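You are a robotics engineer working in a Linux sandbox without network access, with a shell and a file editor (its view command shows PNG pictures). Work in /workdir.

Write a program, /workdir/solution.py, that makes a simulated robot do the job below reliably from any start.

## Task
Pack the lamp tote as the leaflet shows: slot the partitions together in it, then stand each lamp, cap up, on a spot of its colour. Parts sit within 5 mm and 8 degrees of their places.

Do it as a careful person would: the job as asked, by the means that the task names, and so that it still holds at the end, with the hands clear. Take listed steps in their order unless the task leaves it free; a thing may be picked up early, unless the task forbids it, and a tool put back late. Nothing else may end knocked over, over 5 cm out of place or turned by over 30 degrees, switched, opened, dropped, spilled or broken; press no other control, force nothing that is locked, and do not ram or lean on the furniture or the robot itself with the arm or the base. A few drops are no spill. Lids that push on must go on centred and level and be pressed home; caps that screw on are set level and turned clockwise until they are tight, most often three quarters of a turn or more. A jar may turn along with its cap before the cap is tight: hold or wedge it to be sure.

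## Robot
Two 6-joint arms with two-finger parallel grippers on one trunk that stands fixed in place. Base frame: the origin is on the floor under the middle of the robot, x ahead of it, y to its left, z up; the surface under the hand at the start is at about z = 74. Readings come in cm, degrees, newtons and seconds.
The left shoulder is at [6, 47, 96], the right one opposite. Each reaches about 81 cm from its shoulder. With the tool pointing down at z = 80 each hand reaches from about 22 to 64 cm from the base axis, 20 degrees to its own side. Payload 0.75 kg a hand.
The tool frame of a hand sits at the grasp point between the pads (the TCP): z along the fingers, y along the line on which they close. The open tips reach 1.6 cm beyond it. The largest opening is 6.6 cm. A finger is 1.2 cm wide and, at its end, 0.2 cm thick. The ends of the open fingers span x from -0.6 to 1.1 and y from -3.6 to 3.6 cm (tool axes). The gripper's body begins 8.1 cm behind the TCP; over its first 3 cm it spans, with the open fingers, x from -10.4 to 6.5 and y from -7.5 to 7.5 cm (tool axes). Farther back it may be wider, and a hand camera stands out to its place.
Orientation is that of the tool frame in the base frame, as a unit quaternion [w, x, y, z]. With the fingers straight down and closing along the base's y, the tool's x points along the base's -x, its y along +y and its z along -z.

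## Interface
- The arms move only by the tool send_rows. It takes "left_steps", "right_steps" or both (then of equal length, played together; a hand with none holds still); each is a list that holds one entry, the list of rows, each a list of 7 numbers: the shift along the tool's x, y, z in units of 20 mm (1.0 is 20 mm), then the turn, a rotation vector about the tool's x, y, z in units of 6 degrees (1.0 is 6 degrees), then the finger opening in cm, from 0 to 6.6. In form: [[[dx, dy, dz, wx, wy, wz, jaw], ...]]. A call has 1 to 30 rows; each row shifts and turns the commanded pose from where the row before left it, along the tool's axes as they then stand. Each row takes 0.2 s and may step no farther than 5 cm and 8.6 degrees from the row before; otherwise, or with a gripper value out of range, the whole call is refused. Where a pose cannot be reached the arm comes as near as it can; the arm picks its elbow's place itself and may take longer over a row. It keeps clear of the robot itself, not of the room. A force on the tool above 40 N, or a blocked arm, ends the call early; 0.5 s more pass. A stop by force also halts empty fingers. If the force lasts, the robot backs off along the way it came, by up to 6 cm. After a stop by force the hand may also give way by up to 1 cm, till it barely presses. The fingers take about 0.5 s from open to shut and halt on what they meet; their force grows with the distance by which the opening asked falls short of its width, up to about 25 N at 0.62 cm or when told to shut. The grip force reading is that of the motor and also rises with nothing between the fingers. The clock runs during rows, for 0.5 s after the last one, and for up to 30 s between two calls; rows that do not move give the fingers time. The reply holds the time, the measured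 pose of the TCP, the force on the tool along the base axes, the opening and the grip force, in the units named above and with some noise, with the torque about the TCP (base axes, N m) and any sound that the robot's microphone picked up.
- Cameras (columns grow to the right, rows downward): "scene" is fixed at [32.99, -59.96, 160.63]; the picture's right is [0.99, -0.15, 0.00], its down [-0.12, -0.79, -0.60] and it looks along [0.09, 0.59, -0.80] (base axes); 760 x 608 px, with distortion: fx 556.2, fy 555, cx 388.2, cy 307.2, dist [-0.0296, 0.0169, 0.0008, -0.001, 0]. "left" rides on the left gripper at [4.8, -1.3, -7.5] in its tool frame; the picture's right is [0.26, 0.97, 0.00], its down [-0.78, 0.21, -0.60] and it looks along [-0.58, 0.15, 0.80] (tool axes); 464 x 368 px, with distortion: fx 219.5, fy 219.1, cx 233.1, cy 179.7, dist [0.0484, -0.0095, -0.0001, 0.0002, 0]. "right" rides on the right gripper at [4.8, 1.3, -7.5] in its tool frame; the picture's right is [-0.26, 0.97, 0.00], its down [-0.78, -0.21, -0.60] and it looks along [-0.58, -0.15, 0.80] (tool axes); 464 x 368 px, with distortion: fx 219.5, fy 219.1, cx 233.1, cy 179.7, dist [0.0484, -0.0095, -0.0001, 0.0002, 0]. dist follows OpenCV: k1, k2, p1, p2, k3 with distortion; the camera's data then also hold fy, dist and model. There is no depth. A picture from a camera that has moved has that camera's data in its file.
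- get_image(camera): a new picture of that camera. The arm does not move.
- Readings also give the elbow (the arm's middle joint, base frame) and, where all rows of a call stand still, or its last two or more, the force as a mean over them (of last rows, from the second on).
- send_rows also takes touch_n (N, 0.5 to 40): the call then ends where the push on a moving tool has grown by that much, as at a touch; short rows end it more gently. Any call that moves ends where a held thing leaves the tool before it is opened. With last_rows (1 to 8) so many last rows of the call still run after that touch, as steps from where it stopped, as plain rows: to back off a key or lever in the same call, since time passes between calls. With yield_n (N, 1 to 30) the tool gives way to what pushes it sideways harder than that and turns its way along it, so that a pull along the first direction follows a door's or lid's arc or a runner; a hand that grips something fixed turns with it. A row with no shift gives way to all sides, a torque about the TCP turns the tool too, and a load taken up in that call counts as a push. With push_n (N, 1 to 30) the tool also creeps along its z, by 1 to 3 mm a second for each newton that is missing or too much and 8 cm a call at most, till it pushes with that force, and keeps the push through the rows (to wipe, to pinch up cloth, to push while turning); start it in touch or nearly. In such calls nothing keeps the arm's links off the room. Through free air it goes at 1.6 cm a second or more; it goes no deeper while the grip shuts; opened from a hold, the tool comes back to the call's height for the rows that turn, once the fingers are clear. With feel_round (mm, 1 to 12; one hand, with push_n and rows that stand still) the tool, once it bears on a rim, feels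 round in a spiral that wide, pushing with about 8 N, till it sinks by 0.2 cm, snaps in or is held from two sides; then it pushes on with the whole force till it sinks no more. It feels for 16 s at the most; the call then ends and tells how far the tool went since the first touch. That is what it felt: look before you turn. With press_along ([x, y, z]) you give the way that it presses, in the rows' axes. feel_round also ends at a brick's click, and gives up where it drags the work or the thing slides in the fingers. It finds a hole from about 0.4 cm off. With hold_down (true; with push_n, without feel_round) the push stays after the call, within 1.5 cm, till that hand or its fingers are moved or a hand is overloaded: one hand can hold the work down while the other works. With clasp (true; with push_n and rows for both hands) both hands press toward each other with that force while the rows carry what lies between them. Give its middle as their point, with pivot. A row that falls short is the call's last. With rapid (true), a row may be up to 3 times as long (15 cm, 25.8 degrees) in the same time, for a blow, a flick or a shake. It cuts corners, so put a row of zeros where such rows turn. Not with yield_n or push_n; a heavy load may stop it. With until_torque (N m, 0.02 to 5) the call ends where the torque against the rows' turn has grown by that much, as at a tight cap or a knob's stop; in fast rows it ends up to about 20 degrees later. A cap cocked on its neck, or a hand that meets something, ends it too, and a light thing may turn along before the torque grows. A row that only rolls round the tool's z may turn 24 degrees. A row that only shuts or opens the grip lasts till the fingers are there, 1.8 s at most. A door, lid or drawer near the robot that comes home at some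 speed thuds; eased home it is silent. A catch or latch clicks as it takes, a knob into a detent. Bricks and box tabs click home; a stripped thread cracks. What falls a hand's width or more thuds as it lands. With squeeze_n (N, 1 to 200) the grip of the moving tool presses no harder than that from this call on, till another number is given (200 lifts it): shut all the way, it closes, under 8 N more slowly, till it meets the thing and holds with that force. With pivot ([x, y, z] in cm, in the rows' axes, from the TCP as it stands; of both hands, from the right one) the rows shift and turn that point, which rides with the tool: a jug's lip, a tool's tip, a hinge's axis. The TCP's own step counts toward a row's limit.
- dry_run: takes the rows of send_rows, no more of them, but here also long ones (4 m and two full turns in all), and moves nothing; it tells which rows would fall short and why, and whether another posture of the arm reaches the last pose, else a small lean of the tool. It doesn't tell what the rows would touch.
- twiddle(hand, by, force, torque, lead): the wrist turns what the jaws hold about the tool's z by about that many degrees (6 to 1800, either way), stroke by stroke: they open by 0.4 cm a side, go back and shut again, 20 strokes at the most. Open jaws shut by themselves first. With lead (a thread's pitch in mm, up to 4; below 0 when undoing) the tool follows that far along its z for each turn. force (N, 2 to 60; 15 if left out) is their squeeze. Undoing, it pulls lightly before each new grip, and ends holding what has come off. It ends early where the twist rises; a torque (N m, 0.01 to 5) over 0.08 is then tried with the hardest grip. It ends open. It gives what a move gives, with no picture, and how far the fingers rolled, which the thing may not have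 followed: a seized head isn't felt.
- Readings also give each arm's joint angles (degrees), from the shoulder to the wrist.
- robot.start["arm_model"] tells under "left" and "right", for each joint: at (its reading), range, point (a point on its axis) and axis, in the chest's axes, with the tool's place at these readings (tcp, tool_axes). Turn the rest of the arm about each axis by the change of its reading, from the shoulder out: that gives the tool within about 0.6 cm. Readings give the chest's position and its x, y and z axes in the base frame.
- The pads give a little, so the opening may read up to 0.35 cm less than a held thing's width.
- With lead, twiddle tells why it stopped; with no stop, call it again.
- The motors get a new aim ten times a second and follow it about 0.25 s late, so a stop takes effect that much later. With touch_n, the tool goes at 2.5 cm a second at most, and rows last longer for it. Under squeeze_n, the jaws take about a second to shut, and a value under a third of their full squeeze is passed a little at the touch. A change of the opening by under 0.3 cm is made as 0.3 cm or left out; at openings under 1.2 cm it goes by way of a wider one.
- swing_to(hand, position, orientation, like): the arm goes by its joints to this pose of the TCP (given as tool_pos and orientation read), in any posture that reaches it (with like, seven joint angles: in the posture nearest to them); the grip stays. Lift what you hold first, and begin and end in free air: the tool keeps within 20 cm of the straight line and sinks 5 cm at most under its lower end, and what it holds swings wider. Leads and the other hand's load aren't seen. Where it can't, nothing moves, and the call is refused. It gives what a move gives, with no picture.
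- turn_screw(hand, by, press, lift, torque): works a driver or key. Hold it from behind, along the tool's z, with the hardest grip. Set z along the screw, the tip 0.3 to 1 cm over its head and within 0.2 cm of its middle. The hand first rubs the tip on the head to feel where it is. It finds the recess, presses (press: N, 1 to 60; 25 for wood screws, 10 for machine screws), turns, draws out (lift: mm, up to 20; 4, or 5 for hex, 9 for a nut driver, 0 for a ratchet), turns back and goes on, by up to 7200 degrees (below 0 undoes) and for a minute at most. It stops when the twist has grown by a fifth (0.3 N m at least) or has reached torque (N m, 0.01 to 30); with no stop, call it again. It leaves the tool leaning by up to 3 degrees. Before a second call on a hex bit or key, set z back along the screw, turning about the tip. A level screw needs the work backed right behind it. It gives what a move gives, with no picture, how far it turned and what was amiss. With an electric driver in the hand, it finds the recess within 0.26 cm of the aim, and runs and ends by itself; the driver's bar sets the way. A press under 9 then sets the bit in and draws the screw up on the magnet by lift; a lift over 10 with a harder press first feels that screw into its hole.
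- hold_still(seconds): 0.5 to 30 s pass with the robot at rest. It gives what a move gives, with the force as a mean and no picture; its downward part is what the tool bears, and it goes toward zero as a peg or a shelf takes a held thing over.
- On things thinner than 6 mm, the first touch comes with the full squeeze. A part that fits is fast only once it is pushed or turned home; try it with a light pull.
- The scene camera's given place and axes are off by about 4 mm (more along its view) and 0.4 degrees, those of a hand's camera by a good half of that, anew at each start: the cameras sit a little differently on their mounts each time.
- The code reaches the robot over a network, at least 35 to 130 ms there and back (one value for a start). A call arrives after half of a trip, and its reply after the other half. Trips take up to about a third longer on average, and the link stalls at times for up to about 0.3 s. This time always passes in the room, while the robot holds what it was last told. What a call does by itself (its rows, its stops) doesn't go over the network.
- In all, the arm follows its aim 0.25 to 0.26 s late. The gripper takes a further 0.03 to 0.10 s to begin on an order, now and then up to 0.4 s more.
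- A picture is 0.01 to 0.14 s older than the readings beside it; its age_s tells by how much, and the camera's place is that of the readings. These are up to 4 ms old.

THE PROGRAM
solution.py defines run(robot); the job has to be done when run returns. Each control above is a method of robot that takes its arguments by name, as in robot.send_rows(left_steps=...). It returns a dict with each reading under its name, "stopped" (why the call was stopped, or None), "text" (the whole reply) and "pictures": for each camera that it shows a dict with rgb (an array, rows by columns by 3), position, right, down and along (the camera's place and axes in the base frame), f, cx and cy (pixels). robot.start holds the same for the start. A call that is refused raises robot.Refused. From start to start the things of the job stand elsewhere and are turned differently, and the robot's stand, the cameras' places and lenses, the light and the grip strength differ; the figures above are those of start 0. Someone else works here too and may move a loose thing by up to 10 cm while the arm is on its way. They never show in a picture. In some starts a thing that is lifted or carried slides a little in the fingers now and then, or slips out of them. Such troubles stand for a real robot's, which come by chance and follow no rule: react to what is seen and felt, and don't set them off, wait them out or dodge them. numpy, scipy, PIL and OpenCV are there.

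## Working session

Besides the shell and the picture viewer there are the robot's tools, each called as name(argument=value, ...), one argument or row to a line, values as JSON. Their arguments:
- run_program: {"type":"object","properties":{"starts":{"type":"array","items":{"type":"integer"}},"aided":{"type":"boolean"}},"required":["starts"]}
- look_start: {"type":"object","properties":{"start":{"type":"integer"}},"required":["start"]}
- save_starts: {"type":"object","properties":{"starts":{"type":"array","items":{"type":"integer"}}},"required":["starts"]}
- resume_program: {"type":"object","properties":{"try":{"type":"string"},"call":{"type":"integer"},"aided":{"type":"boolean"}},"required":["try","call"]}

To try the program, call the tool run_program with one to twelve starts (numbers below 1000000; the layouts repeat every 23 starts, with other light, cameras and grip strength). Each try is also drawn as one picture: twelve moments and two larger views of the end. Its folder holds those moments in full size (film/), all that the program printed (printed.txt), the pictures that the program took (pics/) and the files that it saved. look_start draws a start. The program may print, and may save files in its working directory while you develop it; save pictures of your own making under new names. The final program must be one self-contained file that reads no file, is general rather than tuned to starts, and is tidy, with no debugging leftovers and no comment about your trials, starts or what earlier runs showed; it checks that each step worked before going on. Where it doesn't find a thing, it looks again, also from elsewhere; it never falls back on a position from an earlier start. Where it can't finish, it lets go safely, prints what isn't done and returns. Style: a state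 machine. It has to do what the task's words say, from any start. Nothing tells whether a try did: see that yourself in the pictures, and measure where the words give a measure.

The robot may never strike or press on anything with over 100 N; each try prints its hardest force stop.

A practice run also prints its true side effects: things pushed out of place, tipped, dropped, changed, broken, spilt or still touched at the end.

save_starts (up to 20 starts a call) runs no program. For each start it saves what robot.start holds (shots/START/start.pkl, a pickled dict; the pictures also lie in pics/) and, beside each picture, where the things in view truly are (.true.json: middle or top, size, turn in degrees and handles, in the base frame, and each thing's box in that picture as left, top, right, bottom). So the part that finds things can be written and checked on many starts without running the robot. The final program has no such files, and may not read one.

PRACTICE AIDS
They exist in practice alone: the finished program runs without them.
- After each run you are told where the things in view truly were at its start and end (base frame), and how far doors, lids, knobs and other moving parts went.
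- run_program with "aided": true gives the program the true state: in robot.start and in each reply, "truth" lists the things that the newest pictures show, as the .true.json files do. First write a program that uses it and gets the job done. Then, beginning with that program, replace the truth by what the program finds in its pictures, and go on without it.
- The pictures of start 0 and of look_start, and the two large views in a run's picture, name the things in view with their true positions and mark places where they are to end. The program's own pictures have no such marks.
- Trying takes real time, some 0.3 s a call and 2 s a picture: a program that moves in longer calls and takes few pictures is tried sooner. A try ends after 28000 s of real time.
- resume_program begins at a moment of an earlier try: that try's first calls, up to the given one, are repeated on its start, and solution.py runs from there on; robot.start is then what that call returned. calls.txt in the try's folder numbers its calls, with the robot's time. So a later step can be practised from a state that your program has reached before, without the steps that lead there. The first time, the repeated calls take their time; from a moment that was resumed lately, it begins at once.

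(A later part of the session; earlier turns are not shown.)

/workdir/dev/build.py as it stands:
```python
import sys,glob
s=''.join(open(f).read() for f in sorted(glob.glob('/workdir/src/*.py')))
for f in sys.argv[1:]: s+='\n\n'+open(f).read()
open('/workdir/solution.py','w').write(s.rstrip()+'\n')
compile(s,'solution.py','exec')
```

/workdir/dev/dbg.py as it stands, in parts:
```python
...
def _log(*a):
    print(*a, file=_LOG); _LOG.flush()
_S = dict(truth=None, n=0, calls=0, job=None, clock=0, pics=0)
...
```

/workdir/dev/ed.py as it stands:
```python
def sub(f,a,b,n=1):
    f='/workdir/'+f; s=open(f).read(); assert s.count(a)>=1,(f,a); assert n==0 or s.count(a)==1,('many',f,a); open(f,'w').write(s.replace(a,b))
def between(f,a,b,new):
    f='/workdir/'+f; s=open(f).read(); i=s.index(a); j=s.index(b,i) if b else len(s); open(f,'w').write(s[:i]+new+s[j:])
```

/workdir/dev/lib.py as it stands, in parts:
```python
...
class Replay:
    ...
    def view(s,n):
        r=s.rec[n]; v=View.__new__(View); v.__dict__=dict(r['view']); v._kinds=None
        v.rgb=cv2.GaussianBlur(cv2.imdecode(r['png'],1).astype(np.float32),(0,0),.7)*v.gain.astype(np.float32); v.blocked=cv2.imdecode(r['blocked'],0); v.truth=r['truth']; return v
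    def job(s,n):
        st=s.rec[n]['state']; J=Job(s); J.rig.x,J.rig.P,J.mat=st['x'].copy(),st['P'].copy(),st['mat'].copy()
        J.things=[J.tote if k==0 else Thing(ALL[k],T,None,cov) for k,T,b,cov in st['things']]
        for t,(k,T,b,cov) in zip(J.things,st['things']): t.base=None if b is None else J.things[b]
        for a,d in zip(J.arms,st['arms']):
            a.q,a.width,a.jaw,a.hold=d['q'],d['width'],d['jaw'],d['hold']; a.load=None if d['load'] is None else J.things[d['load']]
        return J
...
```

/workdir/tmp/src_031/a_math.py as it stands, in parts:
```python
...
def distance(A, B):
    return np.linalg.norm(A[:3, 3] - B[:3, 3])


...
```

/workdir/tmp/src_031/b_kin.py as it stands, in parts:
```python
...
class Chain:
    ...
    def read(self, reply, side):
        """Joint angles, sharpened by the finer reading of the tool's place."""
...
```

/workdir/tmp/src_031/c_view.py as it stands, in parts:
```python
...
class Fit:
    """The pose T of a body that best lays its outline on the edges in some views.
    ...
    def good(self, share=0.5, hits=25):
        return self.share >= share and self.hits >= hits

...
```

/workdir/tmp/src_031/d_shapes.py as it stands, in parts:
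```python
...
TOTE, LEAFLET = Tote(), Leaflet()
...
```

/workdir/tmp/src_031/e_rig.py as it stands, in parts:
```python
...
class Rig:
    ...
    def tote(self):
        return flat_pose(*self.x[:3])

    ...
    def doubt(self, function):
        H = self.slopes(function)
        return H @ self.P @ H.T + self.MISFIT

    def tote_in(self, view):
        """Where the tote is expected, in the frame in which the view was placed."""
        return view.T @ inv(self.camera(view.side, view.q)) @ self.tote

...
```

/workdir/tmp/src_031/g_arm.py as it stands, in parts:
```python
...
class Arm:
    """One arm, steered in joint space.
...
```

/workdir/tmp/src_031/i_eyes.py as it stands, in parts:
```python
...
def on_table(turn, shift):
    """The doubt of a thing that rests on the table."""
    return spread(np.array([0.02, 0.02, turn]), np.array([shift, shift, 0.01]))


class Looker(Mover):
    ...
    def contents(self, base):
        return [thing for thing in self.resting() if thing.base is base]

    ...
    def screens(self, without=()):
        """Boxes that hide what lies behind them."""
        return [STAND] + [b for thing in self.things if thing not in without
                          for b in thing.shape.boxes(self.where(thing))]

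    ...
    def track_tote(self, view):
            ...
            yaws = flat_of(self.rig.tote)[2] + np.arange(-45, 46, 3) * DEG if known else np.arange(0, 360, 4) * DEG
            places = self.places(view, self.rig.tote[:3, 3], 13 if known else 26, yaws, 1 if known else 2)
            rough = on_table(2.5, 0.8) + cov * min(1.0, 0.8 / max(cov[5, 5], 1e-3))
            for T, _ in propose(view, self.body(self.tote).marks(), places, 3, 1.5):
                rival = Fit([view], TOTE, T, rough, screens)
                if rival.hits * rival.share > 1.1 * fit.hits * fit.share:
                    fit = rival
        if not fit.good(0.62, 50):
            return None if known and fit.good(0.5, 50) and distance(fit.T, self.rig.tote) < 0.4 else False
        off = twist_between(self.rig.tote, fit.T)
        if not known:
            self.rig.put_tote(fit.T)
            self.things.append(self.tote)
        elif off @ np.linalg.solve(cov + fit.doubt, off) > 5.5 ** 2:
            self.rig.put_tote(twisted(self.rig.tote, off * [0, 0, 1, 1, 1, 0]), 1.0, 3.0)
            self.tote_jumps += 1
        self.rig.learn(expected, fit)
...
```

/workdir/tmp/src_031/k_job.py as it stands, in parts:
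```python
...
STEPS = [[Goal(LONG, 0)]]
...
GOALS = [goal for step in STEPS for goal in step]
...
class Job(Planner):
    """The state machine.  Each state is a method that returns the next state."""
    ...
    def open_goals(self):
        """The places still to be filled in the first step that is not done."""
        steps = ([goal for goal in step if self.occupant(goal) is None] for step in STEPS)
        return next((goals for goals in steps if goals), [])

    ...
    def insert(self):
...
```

```bash
cd /workdir && python dev/show.py 032_start3014 135 136 137 138 142 147; cat src/g_arm.py; cat src/h_cell.py
```

```text
# ---------------------------------------------------------------- arms


class Trouble(Exception):
    """A step did not work out as planned."""


class Arm:
    """One arm, steered in joint space.

    Each joint trails its command by its load and by a friction that changes sides with the
    direction of travel.  Both are added to the commands, and what is left is learned from the
    readings.
    """

    ROW_SHIFT, ROW_TURN = 4.6, 8.0 * DEG
    # A move ends in a slight rolling to and fro (degrees), which brings the joints closer to their aims.
    SHIVER = (0.4, -0.8, 0.8, -0.8, 0.4, 0)

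    def __init__(self, robot, rig, side):
        self.robot, self.rig, self.side, self.chain = robot, rig, side, rig.chains[side]
        self.take_readings(robot.start)
        self.order = None
        self.lean = np.zeros(6)
        self.trim = np.zeros((2, 6))
        self.jaw = OPEN
        self.load = self.hold = None

    def take_readings(self, reply):
        self.q, self.posture = self.chain.read(reply, self.side), list(reply[self.side + '_joint angles'])
        self.width = reply[self.side + '_gripper_width']
        self.stopped = reply.get('stopped') or ('out of reach' if 'out of reach' in reply['text'] else None)

    @property
    def T(self):
        return self.rig.tool(self.side, self.q)

    def trail(self, q, lean):
        """How far the commands must lie from q, with each joint last moved toward lean (-1 to 1)."""
        T, elbow, wrist, axes = self.chain.frames(q)
        hand = wrist + 10 * T[:3, 2] - T[:3, 0]
        level = np.cross(axes, UP)
        upper = (0.8 * elbow + 0.8 * wrist + hand - 2.6 * self.chain.shoulder) @ level[1] / 100
        fore = (0.8 * wrist + hand - 1.8 * elbow) @ level[2] / 50
        roll, pitch = level[3:5] @ (hand - wrist) / 10
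        sag = np.array([0, -1.4 * upper, -0.35 * fore, -0.4 * roll, -0.33 * pitch, 0])
        friction = np.array([0.1, 0.36 + 0.78 * abs(upper), 0.42, 0.08, 0.2, 0.12])
        trim = (self.trim[0] * (1 - lean) + self.trim[1] * (1 + lean)) / 2
        return (sag + friction * lean) * DEG + trim

    def sync(self):
        """Give an outright command: rows count from the command before them, so their small errors add up."""
        self.trim /= 2
        order = self.q + self.trail(self.q, np.zeros(6))
        T = self.chain.fk(order)
        x, y, z, w = Rotation.from_matrix(T[:3, :3]).as_quat().tolist()
        try:
            self.take_readings(self.robot.swing_to(hand=self.side, position=T[:3, 3].tolist(),
                                                   orientation=[w, x, y, z], like=self.posture))
            self.order, self.lean = order, np.zeros(6)
        except self.robot.Refused:
            self.order = self.q if self.order is None else self.order

    def rows(self, a, b):
        """Rows that take the command from the joint angles a to b."""
        A, B = self.chain.fk(a), self.chain.fk(b)
        step = inv(A) @ B
        turn = rotvec(step[:3, :3])
        if np.linalg.norm(step[:3, 3]) > self.ROW_SHIFT or np.linalg.norm(turn) > self.ROW_TURN:
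            return self.rows(a, (a + b) / 2) + self.rows((a + b) / 2, b)
        return [np.r_[step[:3, 3] / 2, turn / (6 * DEG), self.jaw].tolist()]

    def send(self, rows, **options):
        for k in range(0, len(rows), 30):
            self.take_readings(self.robot.send_rows(**{self.side + '_steps': [rows[k:k + 30]]}, **options))
            if self.stopped:
                self.order = None
                return False
        return True

    def follow(self, path, learn=True):
        """Pass through these motor angles, one row each; tell whether nothing stopped the arm."""
        if self.order is None:
            self.sync()
        rows, last, start = [], self.q, self.q
        for q in path:
            lean = np.clip(self.lean + (q - last) / (0.02 * DEG), -1, 1)
            order = q + self.trail(q, lean)
            rows += self.rows(self.order, order)
            self.order, self.lean, last = order, lean, q
        if not self.send(rows + [[0, 0, 0, 0, 0, roll / 6, self.jaw] for roll in self.SHIVER]):
            return False
        if learn and abs(last - self.q).max() < 4 * DEG:
            miss, moved = np.clip(last - self.q, -0.8 * DEG, 0.8 * DEG), abs(self.q - start) > 0.02 * DEG
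            for j in np.flatnonzero((abs(self.lean) == 1) & (moved | (miss * self.lean > 0))):
                self.trim[:, j] += 0.4 * miss[j]
                self.trim[int(self.lean[j] > 0), j] += 0.15 * miss[j]
        return True

    def miss(self, T):
        """How far the fingers, or any part of the load, lie from where the tool pose T has them."""
        P = grid((-2, 2), (-2, 2), [PAD]) if self.load is None else apply(self.hold, self.load.shape.balls()[:, :3])
        return np.linalg.norm(apply(T, P) - apply(self.T, P), axis=1).max()

    def settle(self, T, within=0.12, tries=10):
        """Close in on the tool pose T in free air, asking less at the last tries; joints near enough are left alone."""
        q = self.rig.motors(self.side, T)
        for k in range(tries):
            if self.miss(T) < within * max(1, (k - 3) / 2):
                break
            off = np.array([self.miss(self.rig.tool(self.side, self.q + step)) for step in np.diag(q - self.q)])
            if not self.follow([np.where(off > min(within / 2.5, off.max() / 2), q, self.q)]):
                break

    def holds(self):
        return self.load is not None and self.load.shape.HELD[0] < self.width < self.load.shape.HELD[1]

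    def check_load(self):
        if not self.holds():
            raise Trouble('the %s is not in the fingers' % self.load.shape.name)

    def take(self, thing, T, grip):
        """Close on a thing on which the tool pose T has this grip; tell whether it is held.

        The pads draw the thing into their plane.
        """
        self.grip(0, thing.shape.SQUEEZE)
        if not thing.shape.HELD[0] < self.width < thing.shape.HELD[1]:
            return False
        pads = pose(None, PAD * UP)
        off = twist_between(pads, inv(self.T) @ T @ pads) * [0, 1, 0, 1, 0, 1]
        self.load, self.hold = thing, twisted(pads, off) @ inv(grip @ pads)
        return True

    def grip(self, jaw, squeeze=200):
        if self.order is None:
            self.sync()
        self.jaw = jaw
        self.send([[0, 0, 0, 0, 0, 0, jaw]] * 2, squeeze_n=squeeze)


# ---------------------------------------------------------------- moving about

# How far from the shoulder the wrist is sent by choice, and at need.
REACH, FULL_REACH = 59.6, 60.35
# Hands and loads travel above this level, over the caps of all lamps wherever they may stand.
TRAVEL_Z = TABLE_Z + 9.0
STAND = box(np.eye(4), (-40, -62, 0), (18.8, 62, 83.4))
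# The far side of the table is kept out of until the leaflet, the one tall thing, has been found.
UNSEEN = box(np.eye(4), (60, -60, 0), (110, 60, 102))


class Thing:
    """A body with its pose T: in the room, or in the frame of the base that it stands in."""

    def __init__(self, shape, T, base=None, cov=None):
        self.shape, self.T, self.base, self.cov = shape, T, base, cov
        self.doubted = False


class Mover:
    """Plans and makes the arms' moves among the things that are known."""

    def __init__(self, robot):
        self.robot = robot
        self.rig = Rig(robot.start)
        self.arms = [Arm(robot, self.rig, side) for side in SIDES]
        self.tote = Thing(TOTE, None)
        self.things = []
        self.rng = np.random.default_rng(1)
        self.troubles = 0

    def whim(self):
        """A random cost that grows as troubles repeat, so that a retry goes about things differently."""
        return 0.5 * (self.troubles - 1) * self.rng.random() if self.troubles > 1 else 0

    def other(self, arm):
        return self.arms[arm is self.arms[0]]

    def where(self, thing):
        for arm in self.arms:
            if arm.load is thing:
                return arm.T @ arm.hold
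        if thing is self.tote:
            return self.rig.tote
        return thing.T if thing.base is None else self.where(thing.base) @ thing.T

    def resting(self):
        return [thing for thing in self.things if all(thing is not arm.load for arm in self.arms)]

    def hand(self, arm):
        """The balls of the gripper and of its load, in the tool's frame."""
        balls = hand_balls(max(arm.width, arm.jaw))
        return balls if arm.load is None else np.vstack([balls, moved_balls(arm.hold, arm.load.shape.balls())])

    def balls(self, arm, q, hand):
        return arm_balls(arm.chain, self.rig.tool(arm.side, q), q, hand)

    def space(self, level=TABLE_Z, without=(), arm=None):
        """The room with the things at rest and, where given, an arm as it stands."""
        boxes, posts = [STAND], []
        if not any(thing.shape is LEAFLET for thing in self.things):
            boxes.append(UNSEEN)
        for thing in self.resting():
            if thing not in without:
                (posts if thing.shape.round else boxes).extend(thing.shape.boxes(self.where(thing)))
        balls = () if arm is None else self.balls(arm, arm.q, self.hand(arm)) + [0, 0, 0, 1.0]
        return Space(level, boxes, posts, balls)

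    def gap(self, arm, space, path, hand):
        return min(space.gaps(np.vstack([self.balls(arm, q, hand) for q in path[k:k + 8]])).min()
                   for k in range(0, len(path), 8))

    def solve(self, arm, T, slack=1.0):
        """Motor angles for the tool pose, or None near a limit of the arm; slack (0 to 1) says how near."""
        q, margin = self.rig.motors(arm.side, T), (1 + 3 * slack) * DEG
        if q is None or q[4] < 10 * DEG + margin or self.stretch(arm, T) > FULL_REACH + slack * (REACH - FULL_REACH):
            return None
        in_range = ((q > arm.chain.low + margin) & (q < arm.chain.high - margin)).all()
        return q if in_range and own_gap(arm.chain, q) > slack - 0.6 else None

    def wrist(self, arm, T):
        """The way from the shoulder to the wrist."""
        return T[:3, 3] - arm.chain.hand * T[:3, 2] - arm.chain.shoulder - self.rig.errors(arm.side)[2, 3:]

    def stretch(self, arm, T):
        return np.linalg.norm(self.wrist(arm, T))

    def drawn_in(self, arm, T, reach):
        """T, shifted level toward the shoulder as far as it takes to be in reach."""
        w = self.wrist(arm, T)
        far = np.hypot(w[0], w[1]) - np.sqrt(max(reach ** 2 - w[2] ** 2, 1.0))
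        return shifted(T, -max(far, 0) * unit(w * [1, 1, 0]))

    def ascent(self, arm, T, hand, straight):
        """Tool poses from T up to the travel level: plumb at first, then leaning in where the arm runs out."""
        rise = max(TRAVEL_Z + 0.6 - (apply(T, hand[:, :3])[:, 2] - hand[:, 3]).min(), straight)
        reach = max(REACH - 0.05, self.stretch(arm, shifted(T, straight * UP)))
        return [shifted(T, h * UP) if h <= straight else self.drawn_in(arm, shifted(T, h * UP), reach)
                for h in np.linspace(0, rise, int(np.ceil(rise)) + 1)]

    def column(self, arm, T, hand, straight, slack=0.0):
        """The motor angles of such an ascent, or None if it is beyond the arm."""
        path = [self.solve(arm, above, slack) for above in self.ascent(arm, T, hand, straight)]
        if any(q is None for q in path) or abs(np.diff(path, axis=0)).max(initial=0) > 10 * DEG:
            return None
        return path

    def line(self, arm, a, b, step):
        """Motor angles from a (left out) to b, so close that no part of the hand steps farther."""
        A, B = arm.chain.fk(a), arm.chain.fk(b)
        span = max(np.linalg.norm(B[:3, 3] - A[:3, 3]), abs(b - a) @ [30, 25, 20, 10, 12, 12])
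        n = max(1, int(np.ceil(span / step)))
        return [a + (b - a) * (k + 1) / n for k in range(n)]

    def detours(self, arm, q):
        """Postures above q, nearer to the shoulder or drawn back along the tool, that a route may pass through."""
        T, out = self.rig.tool(arm.side, q), [q]
        above = [self.drawn_in(arm, shifted(T, rise * UP), reach)
                 for rise, reach in ((2.5, 59), (7, 56), (12, 48), (14, 38))]
        for via in (self.solve(arm, tool) for tool in above + [T @ pose(None, -9 * UP)]):
            if via is not None and abs(via - q).max() < 100 * DEG:
                out.append(via)
        return out

    def route(self, arm, goal, start=None):
        """Corners of a free way to the motor angles goal above the travel level, or None."""
        start = arm.q if start is None else start
        hand, space = self.hand(arm), self.space(TRAVEL_Z, arm=self.other(arm))

        def room(path):
            return min(self.gap(arm, space, path, hand), 2.2 + min(own_gap(arm.chain, q) for q in path))

        def free(a, b):
            least = min(need[0] if a is start else 1.5, need[1] if b is goal else 1.5)
            return room(self.line(arm, a, b, 2.5)) >= least

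        need = [min(1.5, room([q]) - 0.15) for q in (start, goal)]
        if need[1] < -0.6:
            return None
        ups = [a for a in self.detours(arm, start) if a is start or free(start, a)]
        downs = [b for b in self.detours(arm, goal) if b is goal or free(b, goal)]
        pairs = sorted(itertools.product(range(len(ups)), range(len(downs))), key=sum)
        for i, j in pairs:
            if free(ups[i], downs[j]):
                return [ups[i]] * (i > 0) + [downs[j]] * (j > 0) + [goal]
        for _ in range(60):
            a, b = ups[self.rng.integers(len(ups))], downs[self.rng.integers(len(downs))]
            via = (a + b) / 2 + self.rng.normal(size=6) * [20, 15, 15, 15, 15, 30] * DEG - [0, 0.3, 0, 0, 0, 0]
            if self.solve(arm, self.rig.tool(arm.side, via)) is not None and via[4] > 14 * DEG \
                    and free(a, via) and free(via, b):
                return [a] * (a is not start) + [via] + [b] * (b is not goal) + [goal]
        return None

    def travel(self, arm, column):
        """Go to the last of these motor angles, with the other arm out of the way of all of them."""
        other = self.other(arm)
        beside = Space(0, balls=self.balls(other, other.q, self.hand(other)))
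        corners = None if self.gap(arm, beside, column, self.hand(arm)) < 2.5 else self.route(arm, column[-1])
        if corners is None:
            self.park(other)
        self.run(arm, corners or self.route(arm, column[-1]))

    def run(self, arm, corners):
        if corners is None:
            raise Trouble('there is no free way for the %s arm' % arm.side)
        path, last = [], arm.q
        for q in corners:
            path += self.line(arm, last, q, 4.0 if arm.load is None else 3.0)
            last = q
        ease = [(arm.q * 2 + path[0]) / 3] + path[:-1]
        if not arm.follow(ease + [(ease[-1] + path[-1] * 2) / 3, path[-1]]):
            raise Trouble('the %s arm was stopped: %s' % (arm.side, arm.stopped))

    def park(self, arm):
        side = np.sign(arm.chain.shoulder[1])
        goal = self.solve(arm, pose(tool_axes(0, 0), [34, 50 * side, 102]))
        corners = self.route(arm, goal)
        if corners is not None and abs(goal - arm.q).max() > 3 * DEG:
            self.run(arm, corners)

    def vantages(self, arm, target, distances, cost, keep_out=()):
        """Free postures with the target in clear sight, cheapest first.

        cost rates the direction of sight and the distance; keep_out lists further balls to avoid.
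        """
        seat = self.rig.seat(arm.side)
        ray = seat[:3, :3] @ turn_x(13 * DEG) @ UP
        away = target - arm.chain.shoulder
        options = []
        for turn, tilt, roll, distance in itertools.product(
                (-50, -25, 0, 25, 50), (-20, 0, 20, 40, 55), (-90, -45, 0, 45, 90), distances):
            R = tool_axes(np.arctan2(away[1], away[0]) + turn * DEG, tilt * DEG) @ turn_z(roll * DEG)
            sight = R @ ray
            T = pose(R, target - distance * sight - R @ seat[:3, 3])
            q = self.solve(arm, T) if T[2, 3] > TRAVEL_Z + 2 else None
            if q is not None:
                options.append((cost(sight, distance) + 0.15 * np.linalg.norm(q - arm.q) + self.whim(), q))
        hand, space = self.hand(arm), self.space(TRAVEL_Z - 1.0, arm=self.other(arm))
        space.balls = np.vstack([space.balls, np.reshape(keep_out, (-1, 4))])
        for _, q in sorted(options, key=first):
            eye = self.rig.camera(arm.side, q)[:3, 3]
            beam = np.c_[eye + (target - eye) * np.linspace(0, 0.7, 10)[:, None], np.linspace(0, 1.5, 10)]
            if self.gap(arm, space, [q], hand) > 1.5 and Space(0, balls=space.balls).gaps(beam).min() > 0:
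                yield q
```

View /workdir/tmp/a.png

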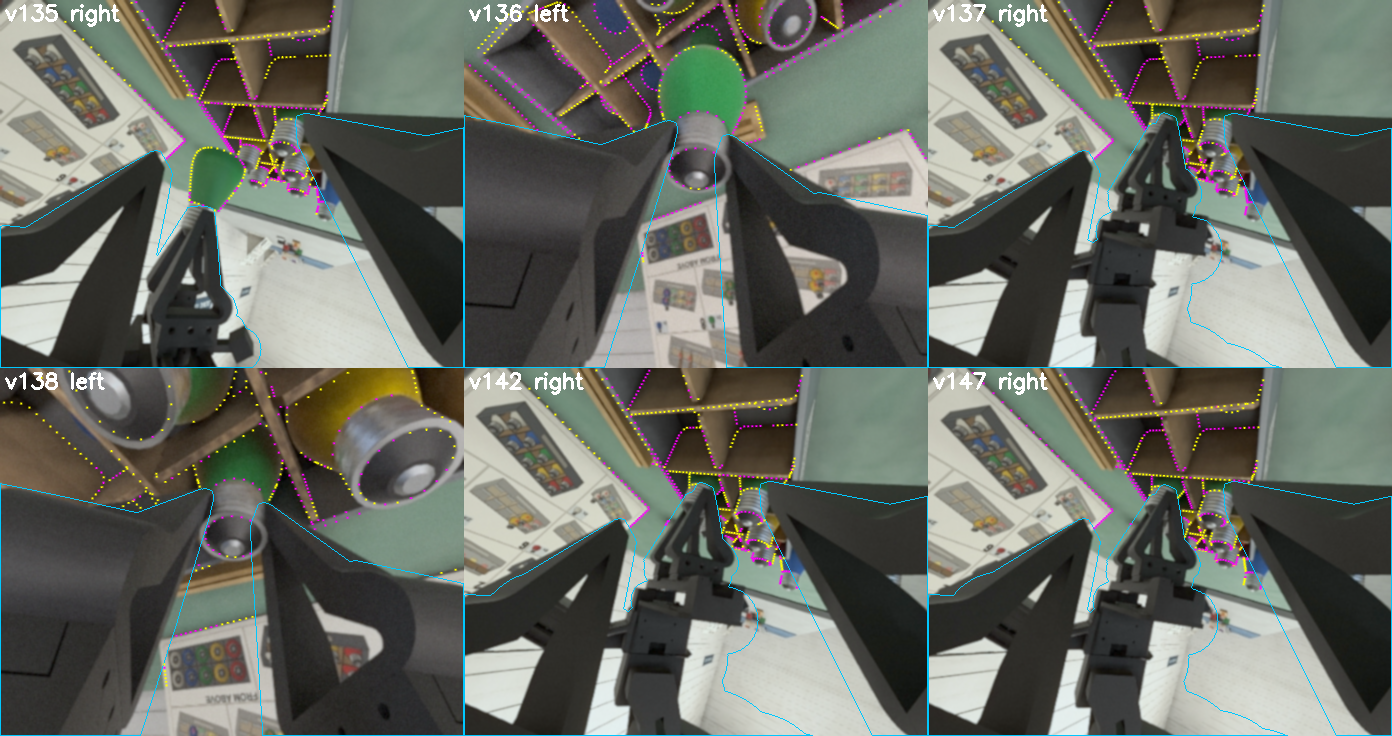

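```bash
cd /workdir && cat > tmp/t1.py <<'EOF'
import sys,re; sys.path.insert(0,'/workdir/dev')
from lib import *
for d in sorted(sum((glob.glob('/workdir/runs/'+a) for a in ('028_*','029_*','032_*')),[])):
    ns=[int(m) for m in re.findall(r'v(\d+) \w+ tote False',open(d+'/log.txt').read())]
    if not ns: continue
    r=Replay(d.split('/')[-1])
    for n in ns:
        J=r.job(n); v=r.view(n)
        if J.tote not in J.things: continue
        cov=J.rig.doubt(lambda: J.rig.tote_in(v))
        f=Fit([v],TOTE,J.rig.tote,cov+on_table(0.7,0.2),J.screens([J.tote]))
        t=[t for t in v.truth or [] if 'tote' in t['name']]
        print(d[-13:],n,'%d/%d %.2f d %.2f'%(f.hits,f.seen,f.share,distance(f.T,J.rig.tote)),'true off %.1f'%np.linalg.norm(J.rig.tote[:2,3]-t[0]['centre'][:2]) if t else '')
EOF
python tmp/t1.py; grep -n "class Fit" -A75 src/c_view.py | grep -n "def good" -A8
cat > dev/drop2.py <<'EOF'
_D = dict(armed=False, done=set(), rng=None)
_carry2, _send2, _recover2, _choose2 = Job.carry, Arm.send, Job.recover, Job.choose
def carry(J):
    key = len(J.contents(J.tote)) + 15 - len(GOALS)
    _D['armed'] = J.thing.shape.round and key not in _D['done'] and J.goal is not None
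    if _D['armed']: _D['done'].add(key)
    return _carry2(J)
Job.carry = carry
def send(a, rows, **o):
    if _D['armed'] and a.load is not None and len(rows) > 7:
        _D['armed'] = False
        rng = np.random.default_rng(int(abs(a.q[0]) * 1e6))
        k = int(rng.integers(1, max(2, min(14, len(rows) - 6))))
        rows = [list(r) for r in rows[:k + 3]]
        for r in rows[k:]: r[6] = 4.2
        _send2(a, rows)
        a.jaw, a.order, a.stopped = 4.2, None, 'TEST DROP'
        return False
    return _send2(a, rows, **o)
Arm.send = send
def recover(J):
    if J.troubles >= 4 and J.carrier is None and J.open_goals() and J.open_goals()[0].shape.round:
        g = J.open_goals()[0]
        for s in STEPS:
            if g in s: s.remove(g)
        GOALS.remove(g); J.troubles = 0
        print('GIVEUP', g.shape.name, 'view', _S['n'])
    return _recover2(J)
Job.recover = recover
_print2 = print
def print(*a, **k):
    if 'TEST DROP' in str(a[0]): _log('>>>', *a)
    else: _print2(*a, **k)
EOF
python dev/build.py dev/dbg.py dev/drop2.py; df -h /workdir | tail -1
```

```text
028_start2014 84 11/27 0.41 d 0.01 true off 0.2
028_start2015 82 42/56 0.75 d 0.04 true off 0.3
028_start2016 44 42/57 0.74 d 0.04 true off 0.0
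028_start2016 92 41/56 0.73 d 0.02 true off 0.0
028_start2016 150 28/52 0.54 d 0.04 true off 0.0
028_start2018 17 16/26 0.62 d 0.04 true off 0.2
028_start2019 121 28/40 0.70 d 0.03 true off 0.3
028_start2019 122 24/35 0.69 d 0.04 true off 0.3
028_start2019 159 57/77 0.74 d 0.05 true off 0.3
028_start2020 19 28/55 0.51 d 0.09 true off 0.2
028_start2020 47 20/42 0.48 d 0.02 true off 0.1
028_start2020 150 32/51 0.63 d 0.06 true off 0.2
028_start2020 151 16/37 0.43 d 0.01 true off 0.2
028_start2021 104 36/53 0.68 d 0.05 true off 0.3
028_start2021 105 25/45 0.56 d 0.01 true off 0.3
028_start2021 174 26/40 0.65 d 0.01 true off 0.3
028_start2022 99 36/49 0.73 d 0.03 true off 0.3
028_start2022 161 40/64 0.62 d 0.03 true off 0.3
028_start2022 162 31/57 0.54 d 0.04 true off 0.3
028_start2023 138 51/78 0.65 d 0.02 true off 0.6
028_start2023 139 56/75 0.75 d 0.03 true off 0.6
028_start2023 162 40/46 0.87 d 0.07 true off 0.6
029_start2009 77 21/26 0.81 d 0.01 true off 0.2
029_start2019 127 30/40 0.75 d 0.04 true off 0.3
029_start2024 116 23/38 0.61 d 0.04 true off 0.6
029_start2024 117 18/34 0.53 d 0.05 true off 0.6
029_start2024 161 32/41 0.78 d 0.07 true off 0.6
029_start2024 162 27/37 0.73 d 0.05 true off 0.6
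029_start2025 100 26/48 0.54 d 0.01 true off 0.4
029_start2025 101 17/36 0.47 d 0.01 true off 0.4
029_start2025 136 20/33 0.61 d 0.04 true off 0.4
029_start2025 137 14/27 0.52 d 0.01 true off 0.4
029_start2025 169 23/34 0.68 d 0.02 true off 0.4
029_start2026 88 28/35 0.80 d 0.07 true off 0.7
029_start2026 89 20/28 0.71 d 0.07 true off 0.7
029_start2026 134 29/33 0.88 d 0.06 true off 0.7
029_start2027 83 24/34 0.71 d 0.02 true off 0.1
029_start2030 94 62/127 0.49 d 0.30 true off 0.6
029_start2030 96 56/117 0.48 d 0.28 true off 0.5
029_start2030 98 56/117 0.48 d 0.25 true off 0.5
029_start2030 132 31/50 0.62 d 0.06 true off 0.4
029_start2030 133 22/36 0.61 d 0.08 true off 0.4
029_start2030 160 39/50 0.78 d 0.05 true off 0.5
029_start2030 177 14/29 0.48 d 0.03 true off 0.5
029_start2033 132 58/70 0.83 d 0.06 true off 0.8
029_start2033 133 35/42 0.83 d 0.00 true off 0.8
029_start2033 142 18/27 0.67 d 0.02 true off 0.8
029_start2033 150 26/48 0.54 d 0.06 true off 0.8
029_start2033 151 23/42 0.55 d 0.07 true off 0.8
032_start3006 114 14/36 0.39 d 0.02 true off 0.3
032_start3006 115 7/27 0.26 d 0.02 true off 0.3
032_start3012 139 50/75 0.67 d 0.01 true off 0.5
032_start3012 161 40/81 0.49 d 0.02 true off 0.5
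032_start3012 162 20/39 0.51 d 0.07 true off 0.5
032_start3012 165 29/48 0.60 d 0.04 true off 0.5
032_start3013 124 28/39 0.72 d 0.04 true off 0.7
032_start3013 125 17/31 0.55 d 0.03 true off 0.7
032_start3013 157 28/40 0.70 d 0.09 true off 0.7
032_start3014 96 23/45 0.51 d 0.00 true off 0.4
032_start3014 97 18/36 0.50 d 0.01 true off 0.4
032_start3014 123 9/47 0.19 d 0.02 true off 0.4
032_start3014 132 11/28 0.39 d 0.02 true off 0.4
032_start3014 137 46/71 0.65 d 0.03 true off 0.4
032_start3014 142 48/74 0.65 d 0.07 true off 0.4
032_start3014 147 47/74 0.64 d 0.12 true off 0.4
032_start3014 180 21/30 0.70 d 0.07 true off 0.4
032_start3014 187 15/25 0.60 d 0.03 true off 0.4
032_start3015 90 24/33 0.73 d 0.01 true off 0.8
032_start3016 136 20/46 0.43 d 0.04 true off 0.0
032_start3018 138 31/38 0.82 d 0.00 true off 0.2
032_start3018 139 26/35 0.74 d 0.03 true off 0.2
032_start3019 128 27/40 0.68 d 0.06 true off 0.3
032_start3019 154 46/60 0.77 d 0.00 true off 0.3
032_start3019 171 40/55 0.73 d 0.06 true off 0.3
032_start3019 172 16/32 0.50 d 0.04 true off 0.3
032_start3020 79 41/57 0.72 d 0.01 true off 0.5
032_start3020 80 21/42 0.50 d 0.02 true off 0.5
032_start3021 16 10/26 0.38 d 0.05 true off 0.2
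032_start3022 138 24/39 0.62 d 0.02 true off 0.8
032_start3022 139 17/33 0.52 d 0.03 true off 0.8
032_start3022 147 8/44 0.18 d 0.03 true off 0.8
032_start3022 173 21/32 0.66 d 0.04 true off 0.7
032_start3022 180 38/58 0.66 d 0.06 true off 0.7
24:252-    def good(self, share=0.5, hits=25):
25-253-        return self.share >= share and self.hits >= hits
26-254-
27-255-    def seen_pose(self, k):
28-256-        return twisted(self.guess, self.x[:6] + self.x[6 + 6 * k:12 + 6 * k])
29-257-
30-258-    def probes(self, reach):
31-259-        return [Probe(v, self.shape, self.seen_pose(k), self.boxes, reach) for k, v in enumerate(self.views)]
32-260-
/dev/vda        252G  9.8G   72G  13% /
```

```bash
cd /workdir && python - <<'EOF'
import sys; sys.path.insert(0,'dev')
from ed import sub
sub('src/i_eyes.py',"known and fit.good(0.5, 50) and distance","known and fit.good(0.5, 30) and distance")
EOF
python dev/build.py dev/dbg.py dev/drop2.py
```

```text
(no output)
```

run_program(
  starts=[3023,3024,3025,3026,3027,3028],
  aided=true,
)

```text
start 3023: the program ran to its end; ended at 1898 s after 838 calls; force stops 0; side effects: none; picture: runs/033_start3023/film.png
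truly, at the start (base frame, cm): grey lamp tote middle [38.9, -10.4, 76.7], turned -91.0 degrees; long partition middle [53.8, -2.5, 77.3], turned -88.0 degrees; short partition middle [59.8, -30.3, 77.3], turned -16.0 degrees; short partition middle [58.7, -34.1, 77.3], turned -16.0 degrees; short partition middle [57.6, -38.0, 77.3], turned -16.0 degrees; short partition middle [56.5, -41.8, 77.3], turned -16.0 degrees; red reflector lamp middle [27.7, 21.5, 77.8], turned 172.0 degrees; red reflector lamp middle [33.1, -42.1, 77.8], turned -49.0 degrees; yellow reflector lamp middle [58.7, 20.9, 77.8], turned 43.0 degrees; yellow reflector lamp middle [38.9, 23.5, 77.8], turned 120.0 degrees; green reflector lamp middle [40.4, -32.8, 77.8], turned 58.0 degrees; green reflector lamp middle [64.5, 9.3, 77.8], turned 54.0 degrees; blue reflector lamp middle [48.2, 13.4, 77.8], turned -117.0 degrees; blue reflector lamp middle [27.5, -20.4, 77.8], turned 70.0 degrees; white reflector lamp middle [48.1, 31.6, 77.8], turned -174.0 degrees; white reflector lamp middle [35.0, 11.2, 77.8], turned -38.0 degrees
truly, at the end (base frame, cm): grey lamp tote middle [38.8, -10.4, 76.7], turned -91.0 degrees; long partition middle [38.8, -10.5, 76.9], turned -91.0 degrees; short partition middle [38.8, -13.3, 76.9], turned -2.0 degrees; short partition middle [38.7, -19.0, 76.9], turned -3.0 degrees; short partition middle [38.9, -7.6, 76.9], turned -1.0 degrees; green reflector lamp middle [35.9, -10.5, 78.2], turned 58.0 degrees; green reflector lamp middle [67.3, -2.8, 76.0], turned 35.0 degrees; blue reflector lamp middle [35.6, -16.1, 78.2], turned -162.0 degrees; blue reflector lamp middle [41.5, -16.3, 78.2], turned -154.0 degrees; white reflector lamp middle [35.7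, -21.7, 78.2], turned 91.0 degrees; white reflector lamp middle [41.3, -21.9, 78.2], turned 64.0 degrees; wide partition holder middle [58.2, -35.9, 75.1], turned -16.0 degrees
Trouble in fetch: the yellow lamp is not seen in its place
Trouble in choose: no grip is found for the green lamp
Trouble in choose: no grip is found for the green lamp
Trouble in choose: no grip is found for the green lamp
Trouble in choose: no grip is found for the green lamp
GIVEUP green lamp view 193
The tote is packed.
calls 838 pics 266 clock 1898.2 cpu 125

start 3024: the program ran to its end; ended at 1840 s after 855 calls; force stops 0; side effects: lt red2 on the floor; picture: runs/033_start3024/film.png
truly, at the start (base frame, cm): grey lamp tote middle [50.7, -16.6, 76.7], turned -88.0 degrees; long partition middle [65.1, -16.9, 77.3], turned -114.0 degrees; short partition middle [52.4, -36.4, 77.3], turned 2.0 degrees; short partition middle [52.5, -40.4, 77.3], turned 2.0 degrees; short partition middle [52.7, -44.3, 77.3], turned 2.0 degrees; short partition middle [52.8, -48.3, 77.3], turned 2.0 degrees; red reflector lamp middle [37.8, 1.1, 77.8], turned -76.0 degrees; red reflector lamp middle [33.1, -28.7, 77.8], turned 146.0 degrees; yellow reflector lamp middle [47.4, 14.5, 77.8], turned 38.0 degrees; yellow reflector lamp middle [38.2, 27.9, 77.8], turned 171.0 degrees; green reflector lamp middle [68.0, -38.4, 77.8], turned -131.0 degrees; green reflector lamp middle [65.6, 16.4, 77.8], turned 146.0 degrees; blue reflector lamp middle [34.2, -11.6, 77.8], turned 123.0 degrees; blue reflector lamp middle [37.7, -40.8, 77.8], turned 82.0 degrees; white reflector lamp middle [64.7, 26.2, 77.8], turned -49.0 degrees; white reflector lamp middle [35.0, 13.3, 77.8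], turned -87.0 degrees
truly, at the end (base frame, cm): grey lamp tote middle [50.8, -16.5, 76.7], turned -88.0 degrees; long partition middle [50.8, -16.5, 76.9], turned -88.0 degrees; short partition middle [50.9, -19.4, 76.9], turned 2.0 degrees; short partition middle [51.2, -25.0, 76.9], turned 2.0 degrees; short partition middle [50.4, -8.0, 76.9], turned -2.0 degrees; short partition middle [50.7, -13.7, 76.9], turned 2.0 degrees; red reflector lamp middle [47.5, -5.3, 78.2], turned -66.0 degrees; yellow reflector lamp middle [47.8, -10.9, 78.2], turned 72.0 degrees; yellow reflector lamp middle [46.2, 2.8, 76.0], turned 22.0 degrees; green reflector lamp middle [53.7, -16.4, 78.2], turned -80.0 degrees; green reflector lamp middle [47.9, -16.7, 78.2], turned 59.0 degrees; blue reflector lamp middle [48.1, -22.3, 78.2], turned -88.0 degrees; blue reflector lamp middle [53.9, -22.1, 78.2], turned 140.0 degrees; white reflector lamp middle [48.6, -28.2, 78.2], turned -120.0 degrees; white reflector lamp middle [54.2, -28.0, 78.2], turned 61.0 degrees; wide partition holder middle [52.6, -42.5, 75.1], turned 2.0 degrees
Trouble in insert: the long partition does not go in
Trouble in insert: the red lamp does not go in
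Trouble in insert: the red lamp does not go in
Trouble in search: not found: red lamp
GIVEUP red lamp view 130
Trouble in choose: no grip is found for the yellow lamp
Trouble in choose: no grip is found for the yellow lamp
Trouble in choose: no grip is found for the yellow lamp
GIVEUP yellow lamp view 158
The tote is packed.
calls 855 pics 279 clock 1839.9 cpu 116

start 3025: the program ran to its end; ended at 1933 s after 859 calls; force stops 0; side effects: none; picture: runs/033_start3025/film.png
truly, at the start (base frame, cm): grey lamp tote middle [43.0, -5.8, 76.7], turned -94.0 degrees; long partition middle [58.5, 0.9, 77.3], turned -77.0 degrees; short partition middle [48.8, -26.4, 77.3], turned -3.0 degrees; short partition middle [48.6, -30.4, 77.3], turned -3.0 degrees; short partition middle [48.4, -34.3, 77.3], turned -3.0 degrees; short partition middle [48.2, -38.3, 77.3], turned -3.0 degrees; red reflector lamp middle [40.1, 28.8, 77.8], turned 96.0 degrees; red reflector lamp middle [30.5, -28.0, 77.8], turned -91.0 degrees; yellow reflector lamp middle [62.8, 21.9, 77.8], turned -172.0 degrees; yellow reflector lamp middle [71.6, 25.1, 77.8], turned -150.0 degrees; green reflector lamp middle [60.0, -21.0, 77.8], turned -121.0 degrees; green reflector lamp middle [51.1, 35.9, 77.8], turned 86.0 degrees; blue reflector lamp middle [43.9, 18.6, 77.8], turned -40.0 degrees; blue reflector lamp middle [28.3, -9.2, 77.8], turned -118.0 degrees; white reflector lamp middle [32.3, 18.9, 77.8], turned -37.0 degrees; white reflector lamp middle [43.3, 42.0, 77.8], turned -176.0 degrees
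truly, at the end (base frame, cm): grey lamp tote middle [42.9, -6.0, 76.7], turned -94.0 degrees; long partition middle [42.9, -6.0, 76.9], turned -94.0 degrees; short partition middle [43.5, 2.5, 76.9], turned -4.0 degrees; short partition middle [42.7, -8.8, 76.9], turned -4.0 degrees; short partition middle [42.4, -14.5, 76.9], turned -5.0 degrees; short partition middle [43.2, -3.2, 76.9], turned -4.0 degrees; red reflector lamp middle [40.9, 5.5, 78.2], turned 42.0 degrees; red reflector lamp middle [46.7, 5.3, 78.2], turned -78.0 degrees; yellow reflector lamp middle [46.2, -0.4, 78.2], turned 167.0 degrees; yellow reflector lamp middle [40.4, -0.2, 78.2], turned 40.0 degrees; green reflector lamp middle [45.8, -6.2, 78.2], turned -116.0 degrees; green reflector lamp middle [40.2, -5.7, 78.2], turned -15.0 degrees; blue reflector lamp middle [39.8, -11.6, 78.2], turned 117.0 degrees; blue reflector lamp middle [45.4, -12.0, 78.2], turned 5.0 degrees; white reflector lamp middle [44.9, -17.6, 78.2], turned 27.0 degrees; white reflector lamp middle [39.4, -17.3, 78.2], turned 63.0 degrees
The tote is packed.
calls 859 pics 275 clock 1933.2 cpu 135

start 3026: the program ran to its end; ended at 2311 s after 991 calls; force stops 0; side effects: none; picture: runs/033_start3026/film.png
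truly, at the start (base frame, cm): grey lamp tote middle [37.4, -7.8, 76.7], turned -86.0 degrees; long partition middle [53.8, -8.6, 77.3], turned -82.0 degrees; short partition middle [42.7, -28.4, 77.3], turned -20.0 degrees; short partition middle [41.4, -32.2, 77.3], turned -20.0 degrees; short partition middle [40.0, -36.0, 77.3], turned -20.0 degrees; short partition middle [38.6, -39.7, 77.3], turned -20.0 degrees; red reflector lamp middle [42.2, 17.3, 77.8], turned -128.0 degrees; red reflector lamp middle [24.4, -17.1, 77.8], turned -111.0 degrees; yellow reflector lamp middle [34.4, 30.1, 77.8], turned -114.0 degrees; yellow reflector lamp middle [22.4, -0.6, 77.8], turned -88.0 degrees; green reflector lamp middle [40.6, -49.0, 77.8], turned -112.0 degrees; green reflector lamp middle [53.7, 12.0, 77.8], turned -65.0 degrees; blue reflector lamp middle [25.2, 7.3, 77.8], turned -151.0 degrees; blue reflector lamp middle [28.4, -33.6, 77.8], turned -90.0 degrees; white reflector lamp middle [62.0, 23.6, 77.8], turned -32.0 degrees; white reflector lamp middle [25.4, 17.3, 77.8], turned -66.0 degrees
truly, at the end (base frame, cm): grey lamp tote middle [37.5, -7.7, 76.7], turned -86.0 degrees; long partition middle [37.5, -7.6, 76.9], turned -87.0 degrees; short partition middle [37.7, -10.5, 76.9], turned 4.0 degrees; short partition middle [38.0, -16.2, 76.9], turned 3.0 degrees; short partition middle [37.4, -4.8, 76.9], turned 4.0 degrees; short partition middle [37.0, 0.9, 76.9], turned 6.0 degrees; red reflector lamp middle [39.8, 3.8, 78.2], turned 146.0 degrees; red reflector lamp middle [19.3, -6.3, 75.9], turned -160.0 degrees; yellow reflector lamp middle [39.9, -1.5, 78.2], turned -82.0 degrees; yellow reflector lamp middle [34.4, -2.3, 78.2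], turned -59.0 degrees; green reflector lamp middle [34.6, -8.0, 78.2], turned -63.0 degrees; green reflector lamp middle [40.4, -7.7, 78.2], turned -11.0 degrees; blue reflector lamp middle [40.8, -13.3, 78.2], turned 63.0 degrees; blue reflector lamp middle [35.0, -13.8, 78.2], turned -78.0 degrees; white reflector lamp middle [41.1, -18.9, 78.2], turned -110.0 degrees; white reflector lamp middle [35.4, -19.3, 78.2], turned 31.0 degrees
Trouble in fetch: the red lamp is not seen in its place
Trouble in search: not found: red lamp
GIVEUP red lamp view 153
Trouble in fetch: the green lamp is not seen in its place
Trouble in fetch: the left arm was stopped: stopped in row 7 (left hand): the held thing left the tool; the commanded pose is now the measured one
The tote is packed.
calls 991 pics 327 clock 2311.2 cpu 166

start 3027: the program ran to its end; ended at 1694 s after 729 calls; force stops 0; side effects: none; picture: runs/033_start3027/film.png
truly, at the start (base frame, cm): grey lamp tote middle [38.8, 6.0, 76.7], turned -81.0 degrees; long partition middle [52.0, 2.5, 77.3], turned -96.0 degrees; short partition middle [49.2, -24.1, 77.3], turned -20.0 degrees; short partition middle [47.9, -27.8, 77.3], turned -20.0 degrees; short partition middle [46.6, -31.6, 77.3], turned -20.0 degrees; short partition middle [45.2, -35.4, 77.3], turned -20.0 degrees; red reflector lamp middle [30.3, 42.9, 77.8], turned -6.0 degrees; red reflector lamp middle [33.6, -26.5, 77.8], turned 12.0 degrees; yellow reflector lamp middle [42.0, 28.1, 77.8], turned -39.0 degrees; yellow reflector lamp middle [43.0, 38.9, 77.8], turned -108.0 degrees; green reflector lamp middle [34.9, -15.7, 77.8], turned -168.0 degrees; green reflector lamp middle [61.2, 23.0, 77.8],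 turned 142.0 degrees; blue reflector lamp middle [51.9, 26.0, 77.8], turned 179.0 degrees; blue reflector lamp middle [26.3, -26.4, 77.8], turned -100.0 degrees; white reflector lamp middle [27.1, 31.2, 77.8], turned 72.0 degrees; white reflector lamp middle [24.5, 15.5, 77.8], turned 60.0 degrees
truly, at the end (base frame, cm): grey lamp tote middle [39.1, 6.2, 76.7], turned -80.0 degrees; long partition middle [39.3, 6.6, 79.4], turned -79.0 degrees; short partition middle [38.7, 9.3, 79.8], turned 6.0 degrees; short partition middle [37.7, 14.8, 80.8], turned 11.0 degrees; short partition middle [39.9, 3.9, 78.8], turned 31.0 degrees; short partition middle [26.1, -3.0, 76.5], turned 0.0 degrees; red reflector lamp middle [40.1, 18.0, 78.2], turned -110.0 degrees; red reflector lamp middle [34.4, 17.0, 78.2], turned -61.0 degrees; yellow reflector lamp middle [35.4, 11.4, 78.2], turned -41.0 degrees; yellow reflector lamp middle [41.0, 12.3, 78.2], turned 100.0 degrees; green reflector lamp middle [36.2, 5.6, 78.2], turned 103.0 degrees; green reflector lamp middle [61.2, 23.0, 77.8], turned 142.0 degrees; blue reflector lamp middle [51.9, 26.0, 77.8], turned 179.0 degrees; white reflector lamp middle [27.1, 31.2, 77.8], turned 72.0 degrees; white reflector lamp middle [24.5, 15.5, 77.8], turned 60.0 degrees; wide partition holder middle [47.1, -29.9, 75.1], turned -20.0 degrees
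Trouble in fetch: the red lamp is not seen in its place
Trouble in insert: the short partition does not go in
Trouble in insert: the short partition does not go in
Trouble in insert: the short partition does not go in
Trouble in insert: the short partition does not go in
Trouble in carry: no way on is found for the short partition
Trouble in carry: no way on is found for the short partition
Not done: short partition, green lamp, blue lamp, blue lamp, white lamp, white lamp
calls 729 pics 224 clock 1694.1 cpu 159

start 3028: the program ran to its end; ended at 1299 s after 601 calls; force stops 0; side effects: none; picture: runs/033_start3028/film.png
truly, at the start (base frame, cm): grey lamp tote middle [43.3, -0.9, 76.7], turned -86.0 degrees; long partition middle [56.5, 2.0, 77.3], turned -90.0 degrees; short partition middle [49.5, -25.0, 77.3], turned -13.0 degrees; short partition middle [48.6, -28.9, 77.3], turned -13.0 degrees; short partition middle [47.7, -32.8, 77.3], turned -13.0 degrees; short partition middle [46.8, -36.7, 77.3], turned -13.0 degrees; red reflector lamp middle [47.6, 21.5, 77.8], turned 166.0 degrees; red reflector lamp middle [29.9, -9.6, 77.8], turned 12.0 degrees; yellow reflector lamp middle [29.1, 12.2, 77.8], turned -130.0 degrees; yellow reflector lamp middle [38.9, 34.8, 77.8], turned -28.0 degrees; green reflector lamp middle [56.3, -16.6, 77.8], turned 94.0 degrees; green reflector lamp middle [55.7, 27.6, 77.8], turned -63.0 degrees; blue reflector lamp middle [56.5, 42.2, 77.8], turned 144.0 degrees; blue reflector lamp middle [29.1, -21.1, 77.8], turned 62.0 degrees; white reflector lamp middle [35.5, 24.4, 77.8], turned 83.0 degrees; white reflector lamp middle [42.7, 44.6, 77.8], turned 60.0 degrees
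truly, at the end (base frame, cm): grey lamp tote middle [45.7, -1.3, 76.7], turned -85.0 degrees; long partition middle [45.7, -1.2, 76.9], turned -85.0 degrees; short partition middle [45.1, 7.3, 76.9], turned 1.0 degrees; short partition middle [46.4, -9.8, 76.9], turned 5.0 degrees; short partition middle [45.5, 1.6, 76.9], turned 3.0 degrees; short partition middle [46.0, -4.1, 76.9], turned 5.0 degrees; red reflector lamp middle [47.5, 10.3, 78.2], turned 156.0 degrees; red reflector lamp middle [41.8, 9.9, 78.2], turned 91.0 degrees; yellow reflector lamp middle [42.5, 4.5, 78.2], turned -130.0 degrees; yellow reflector lamp middle [38.9, 34.8, 77.8], turned -28.0 degrees; green reflector lamp middle [48.6, -1.1, 78.2], turned 119.0 degrees; green reflector lamp middle [55.7, 27.6, 77.8], turned -63.0 degrees; blue reflector lamp middle [56.5, 42.2, 77.8], turned 144.0 degrees; blue reflector lamp middle [29.1, -21.1, 77.8], turned 62.0 degrees; white reflector lamp middle [35.5, 24.4, 77.8], turned 83.0 degrees; white reflector lamp middle [42.7, 44.6, 77.8], turned 60.0 degrees
Trouble in insert: the tote is not seen in its place
Trouble in fetch: the fingers did not get hold of the yellow lamp
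Trouble in fetch: the fingers did not get hold of the yellow lamp
Trouble in fetch: the fingers did not get hold of the yellow lamp
Trouble in fetch: the fingers did not get hold of the yellow lamp
GIVEUP yellow lamp view 155
Trouble in fetch: the fingers did not get hold of the yellow lamp
Trouble in fetch: the fingers did not get hold of the yellow lamp
Trouble in fetch: the fingers did not get hold of the yellow lamp
Trouble in fetch: the fingers did not get hold of the yellow lamp
GIVEUP yellow lamp view 164
Trouble in insert: the green lamp does not go in
Traceback (most recent call last):
  File "solution.py", line 2531, in run
    J.execute()
    ~~~~~~~~~^^
  File "solution.py", line 1973, in execute
    state = state()
  File "solution.py", line 2483, in g
    r = f(self, *a, **k)
  File "solution.py", line 2386, in insert
    self.recheck(self.watch(arm, helper))
    ~~~~~~~~~~~~^^^^^^^^^^^^^^^^^^^^^^^^^
  File "solution.py", line 2484, in g
    if after: after(self, r, *a, **k)
              ~~~~~^^^^^^^^^^^^^^^^^^
  File "solution.py", line 2513, in <lambda>
    _wrap(Looker, 'recheck', lambda J, r, vs: _log('   packed', ' '.join('%s %.2f/%.1f' % (t.shape.name[:2], *min(g.error(t.T) for s in STEPS for g in s if g.shape is t.shape)) for t in J.contents(J.tote))))
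                                                                ~~~~~~~~^^^^^^^^^^^^^^^^^^^^^^^^^^^^^^^^^^^^^^^^^^^^^^^^^^^^^^^^^^^^^^^^^^^^^^^^^^^^^^^^^^^^^^^^^^^^^^^^^^^^^^^^^^^^^^^^^^^^^^^^^^^^^^^^^^^^^
  File "solution.py", line 2513, in <genexpr>
    _wrap(Looker, 'recheck', lambda J, r, vs: _log('   packed', ' '.join('%s %.2f/%.1f' % (t.shape.name[:2], *min(g.error(t.T) for s in STEPS for g in s if g.shape is t.shape)) for t in J.contents(J.tote))))
                                                                                                              ~~~^^^^^^^^^^^^^^^^^^^^^^^^^^^^^^^^^^^^^^^^^^^^^^^^^^^^^^^^^^^^^^
ValueError: min() iterable argument is empty

calls 601 pics 182 clock 1299.0 cpu 123
```

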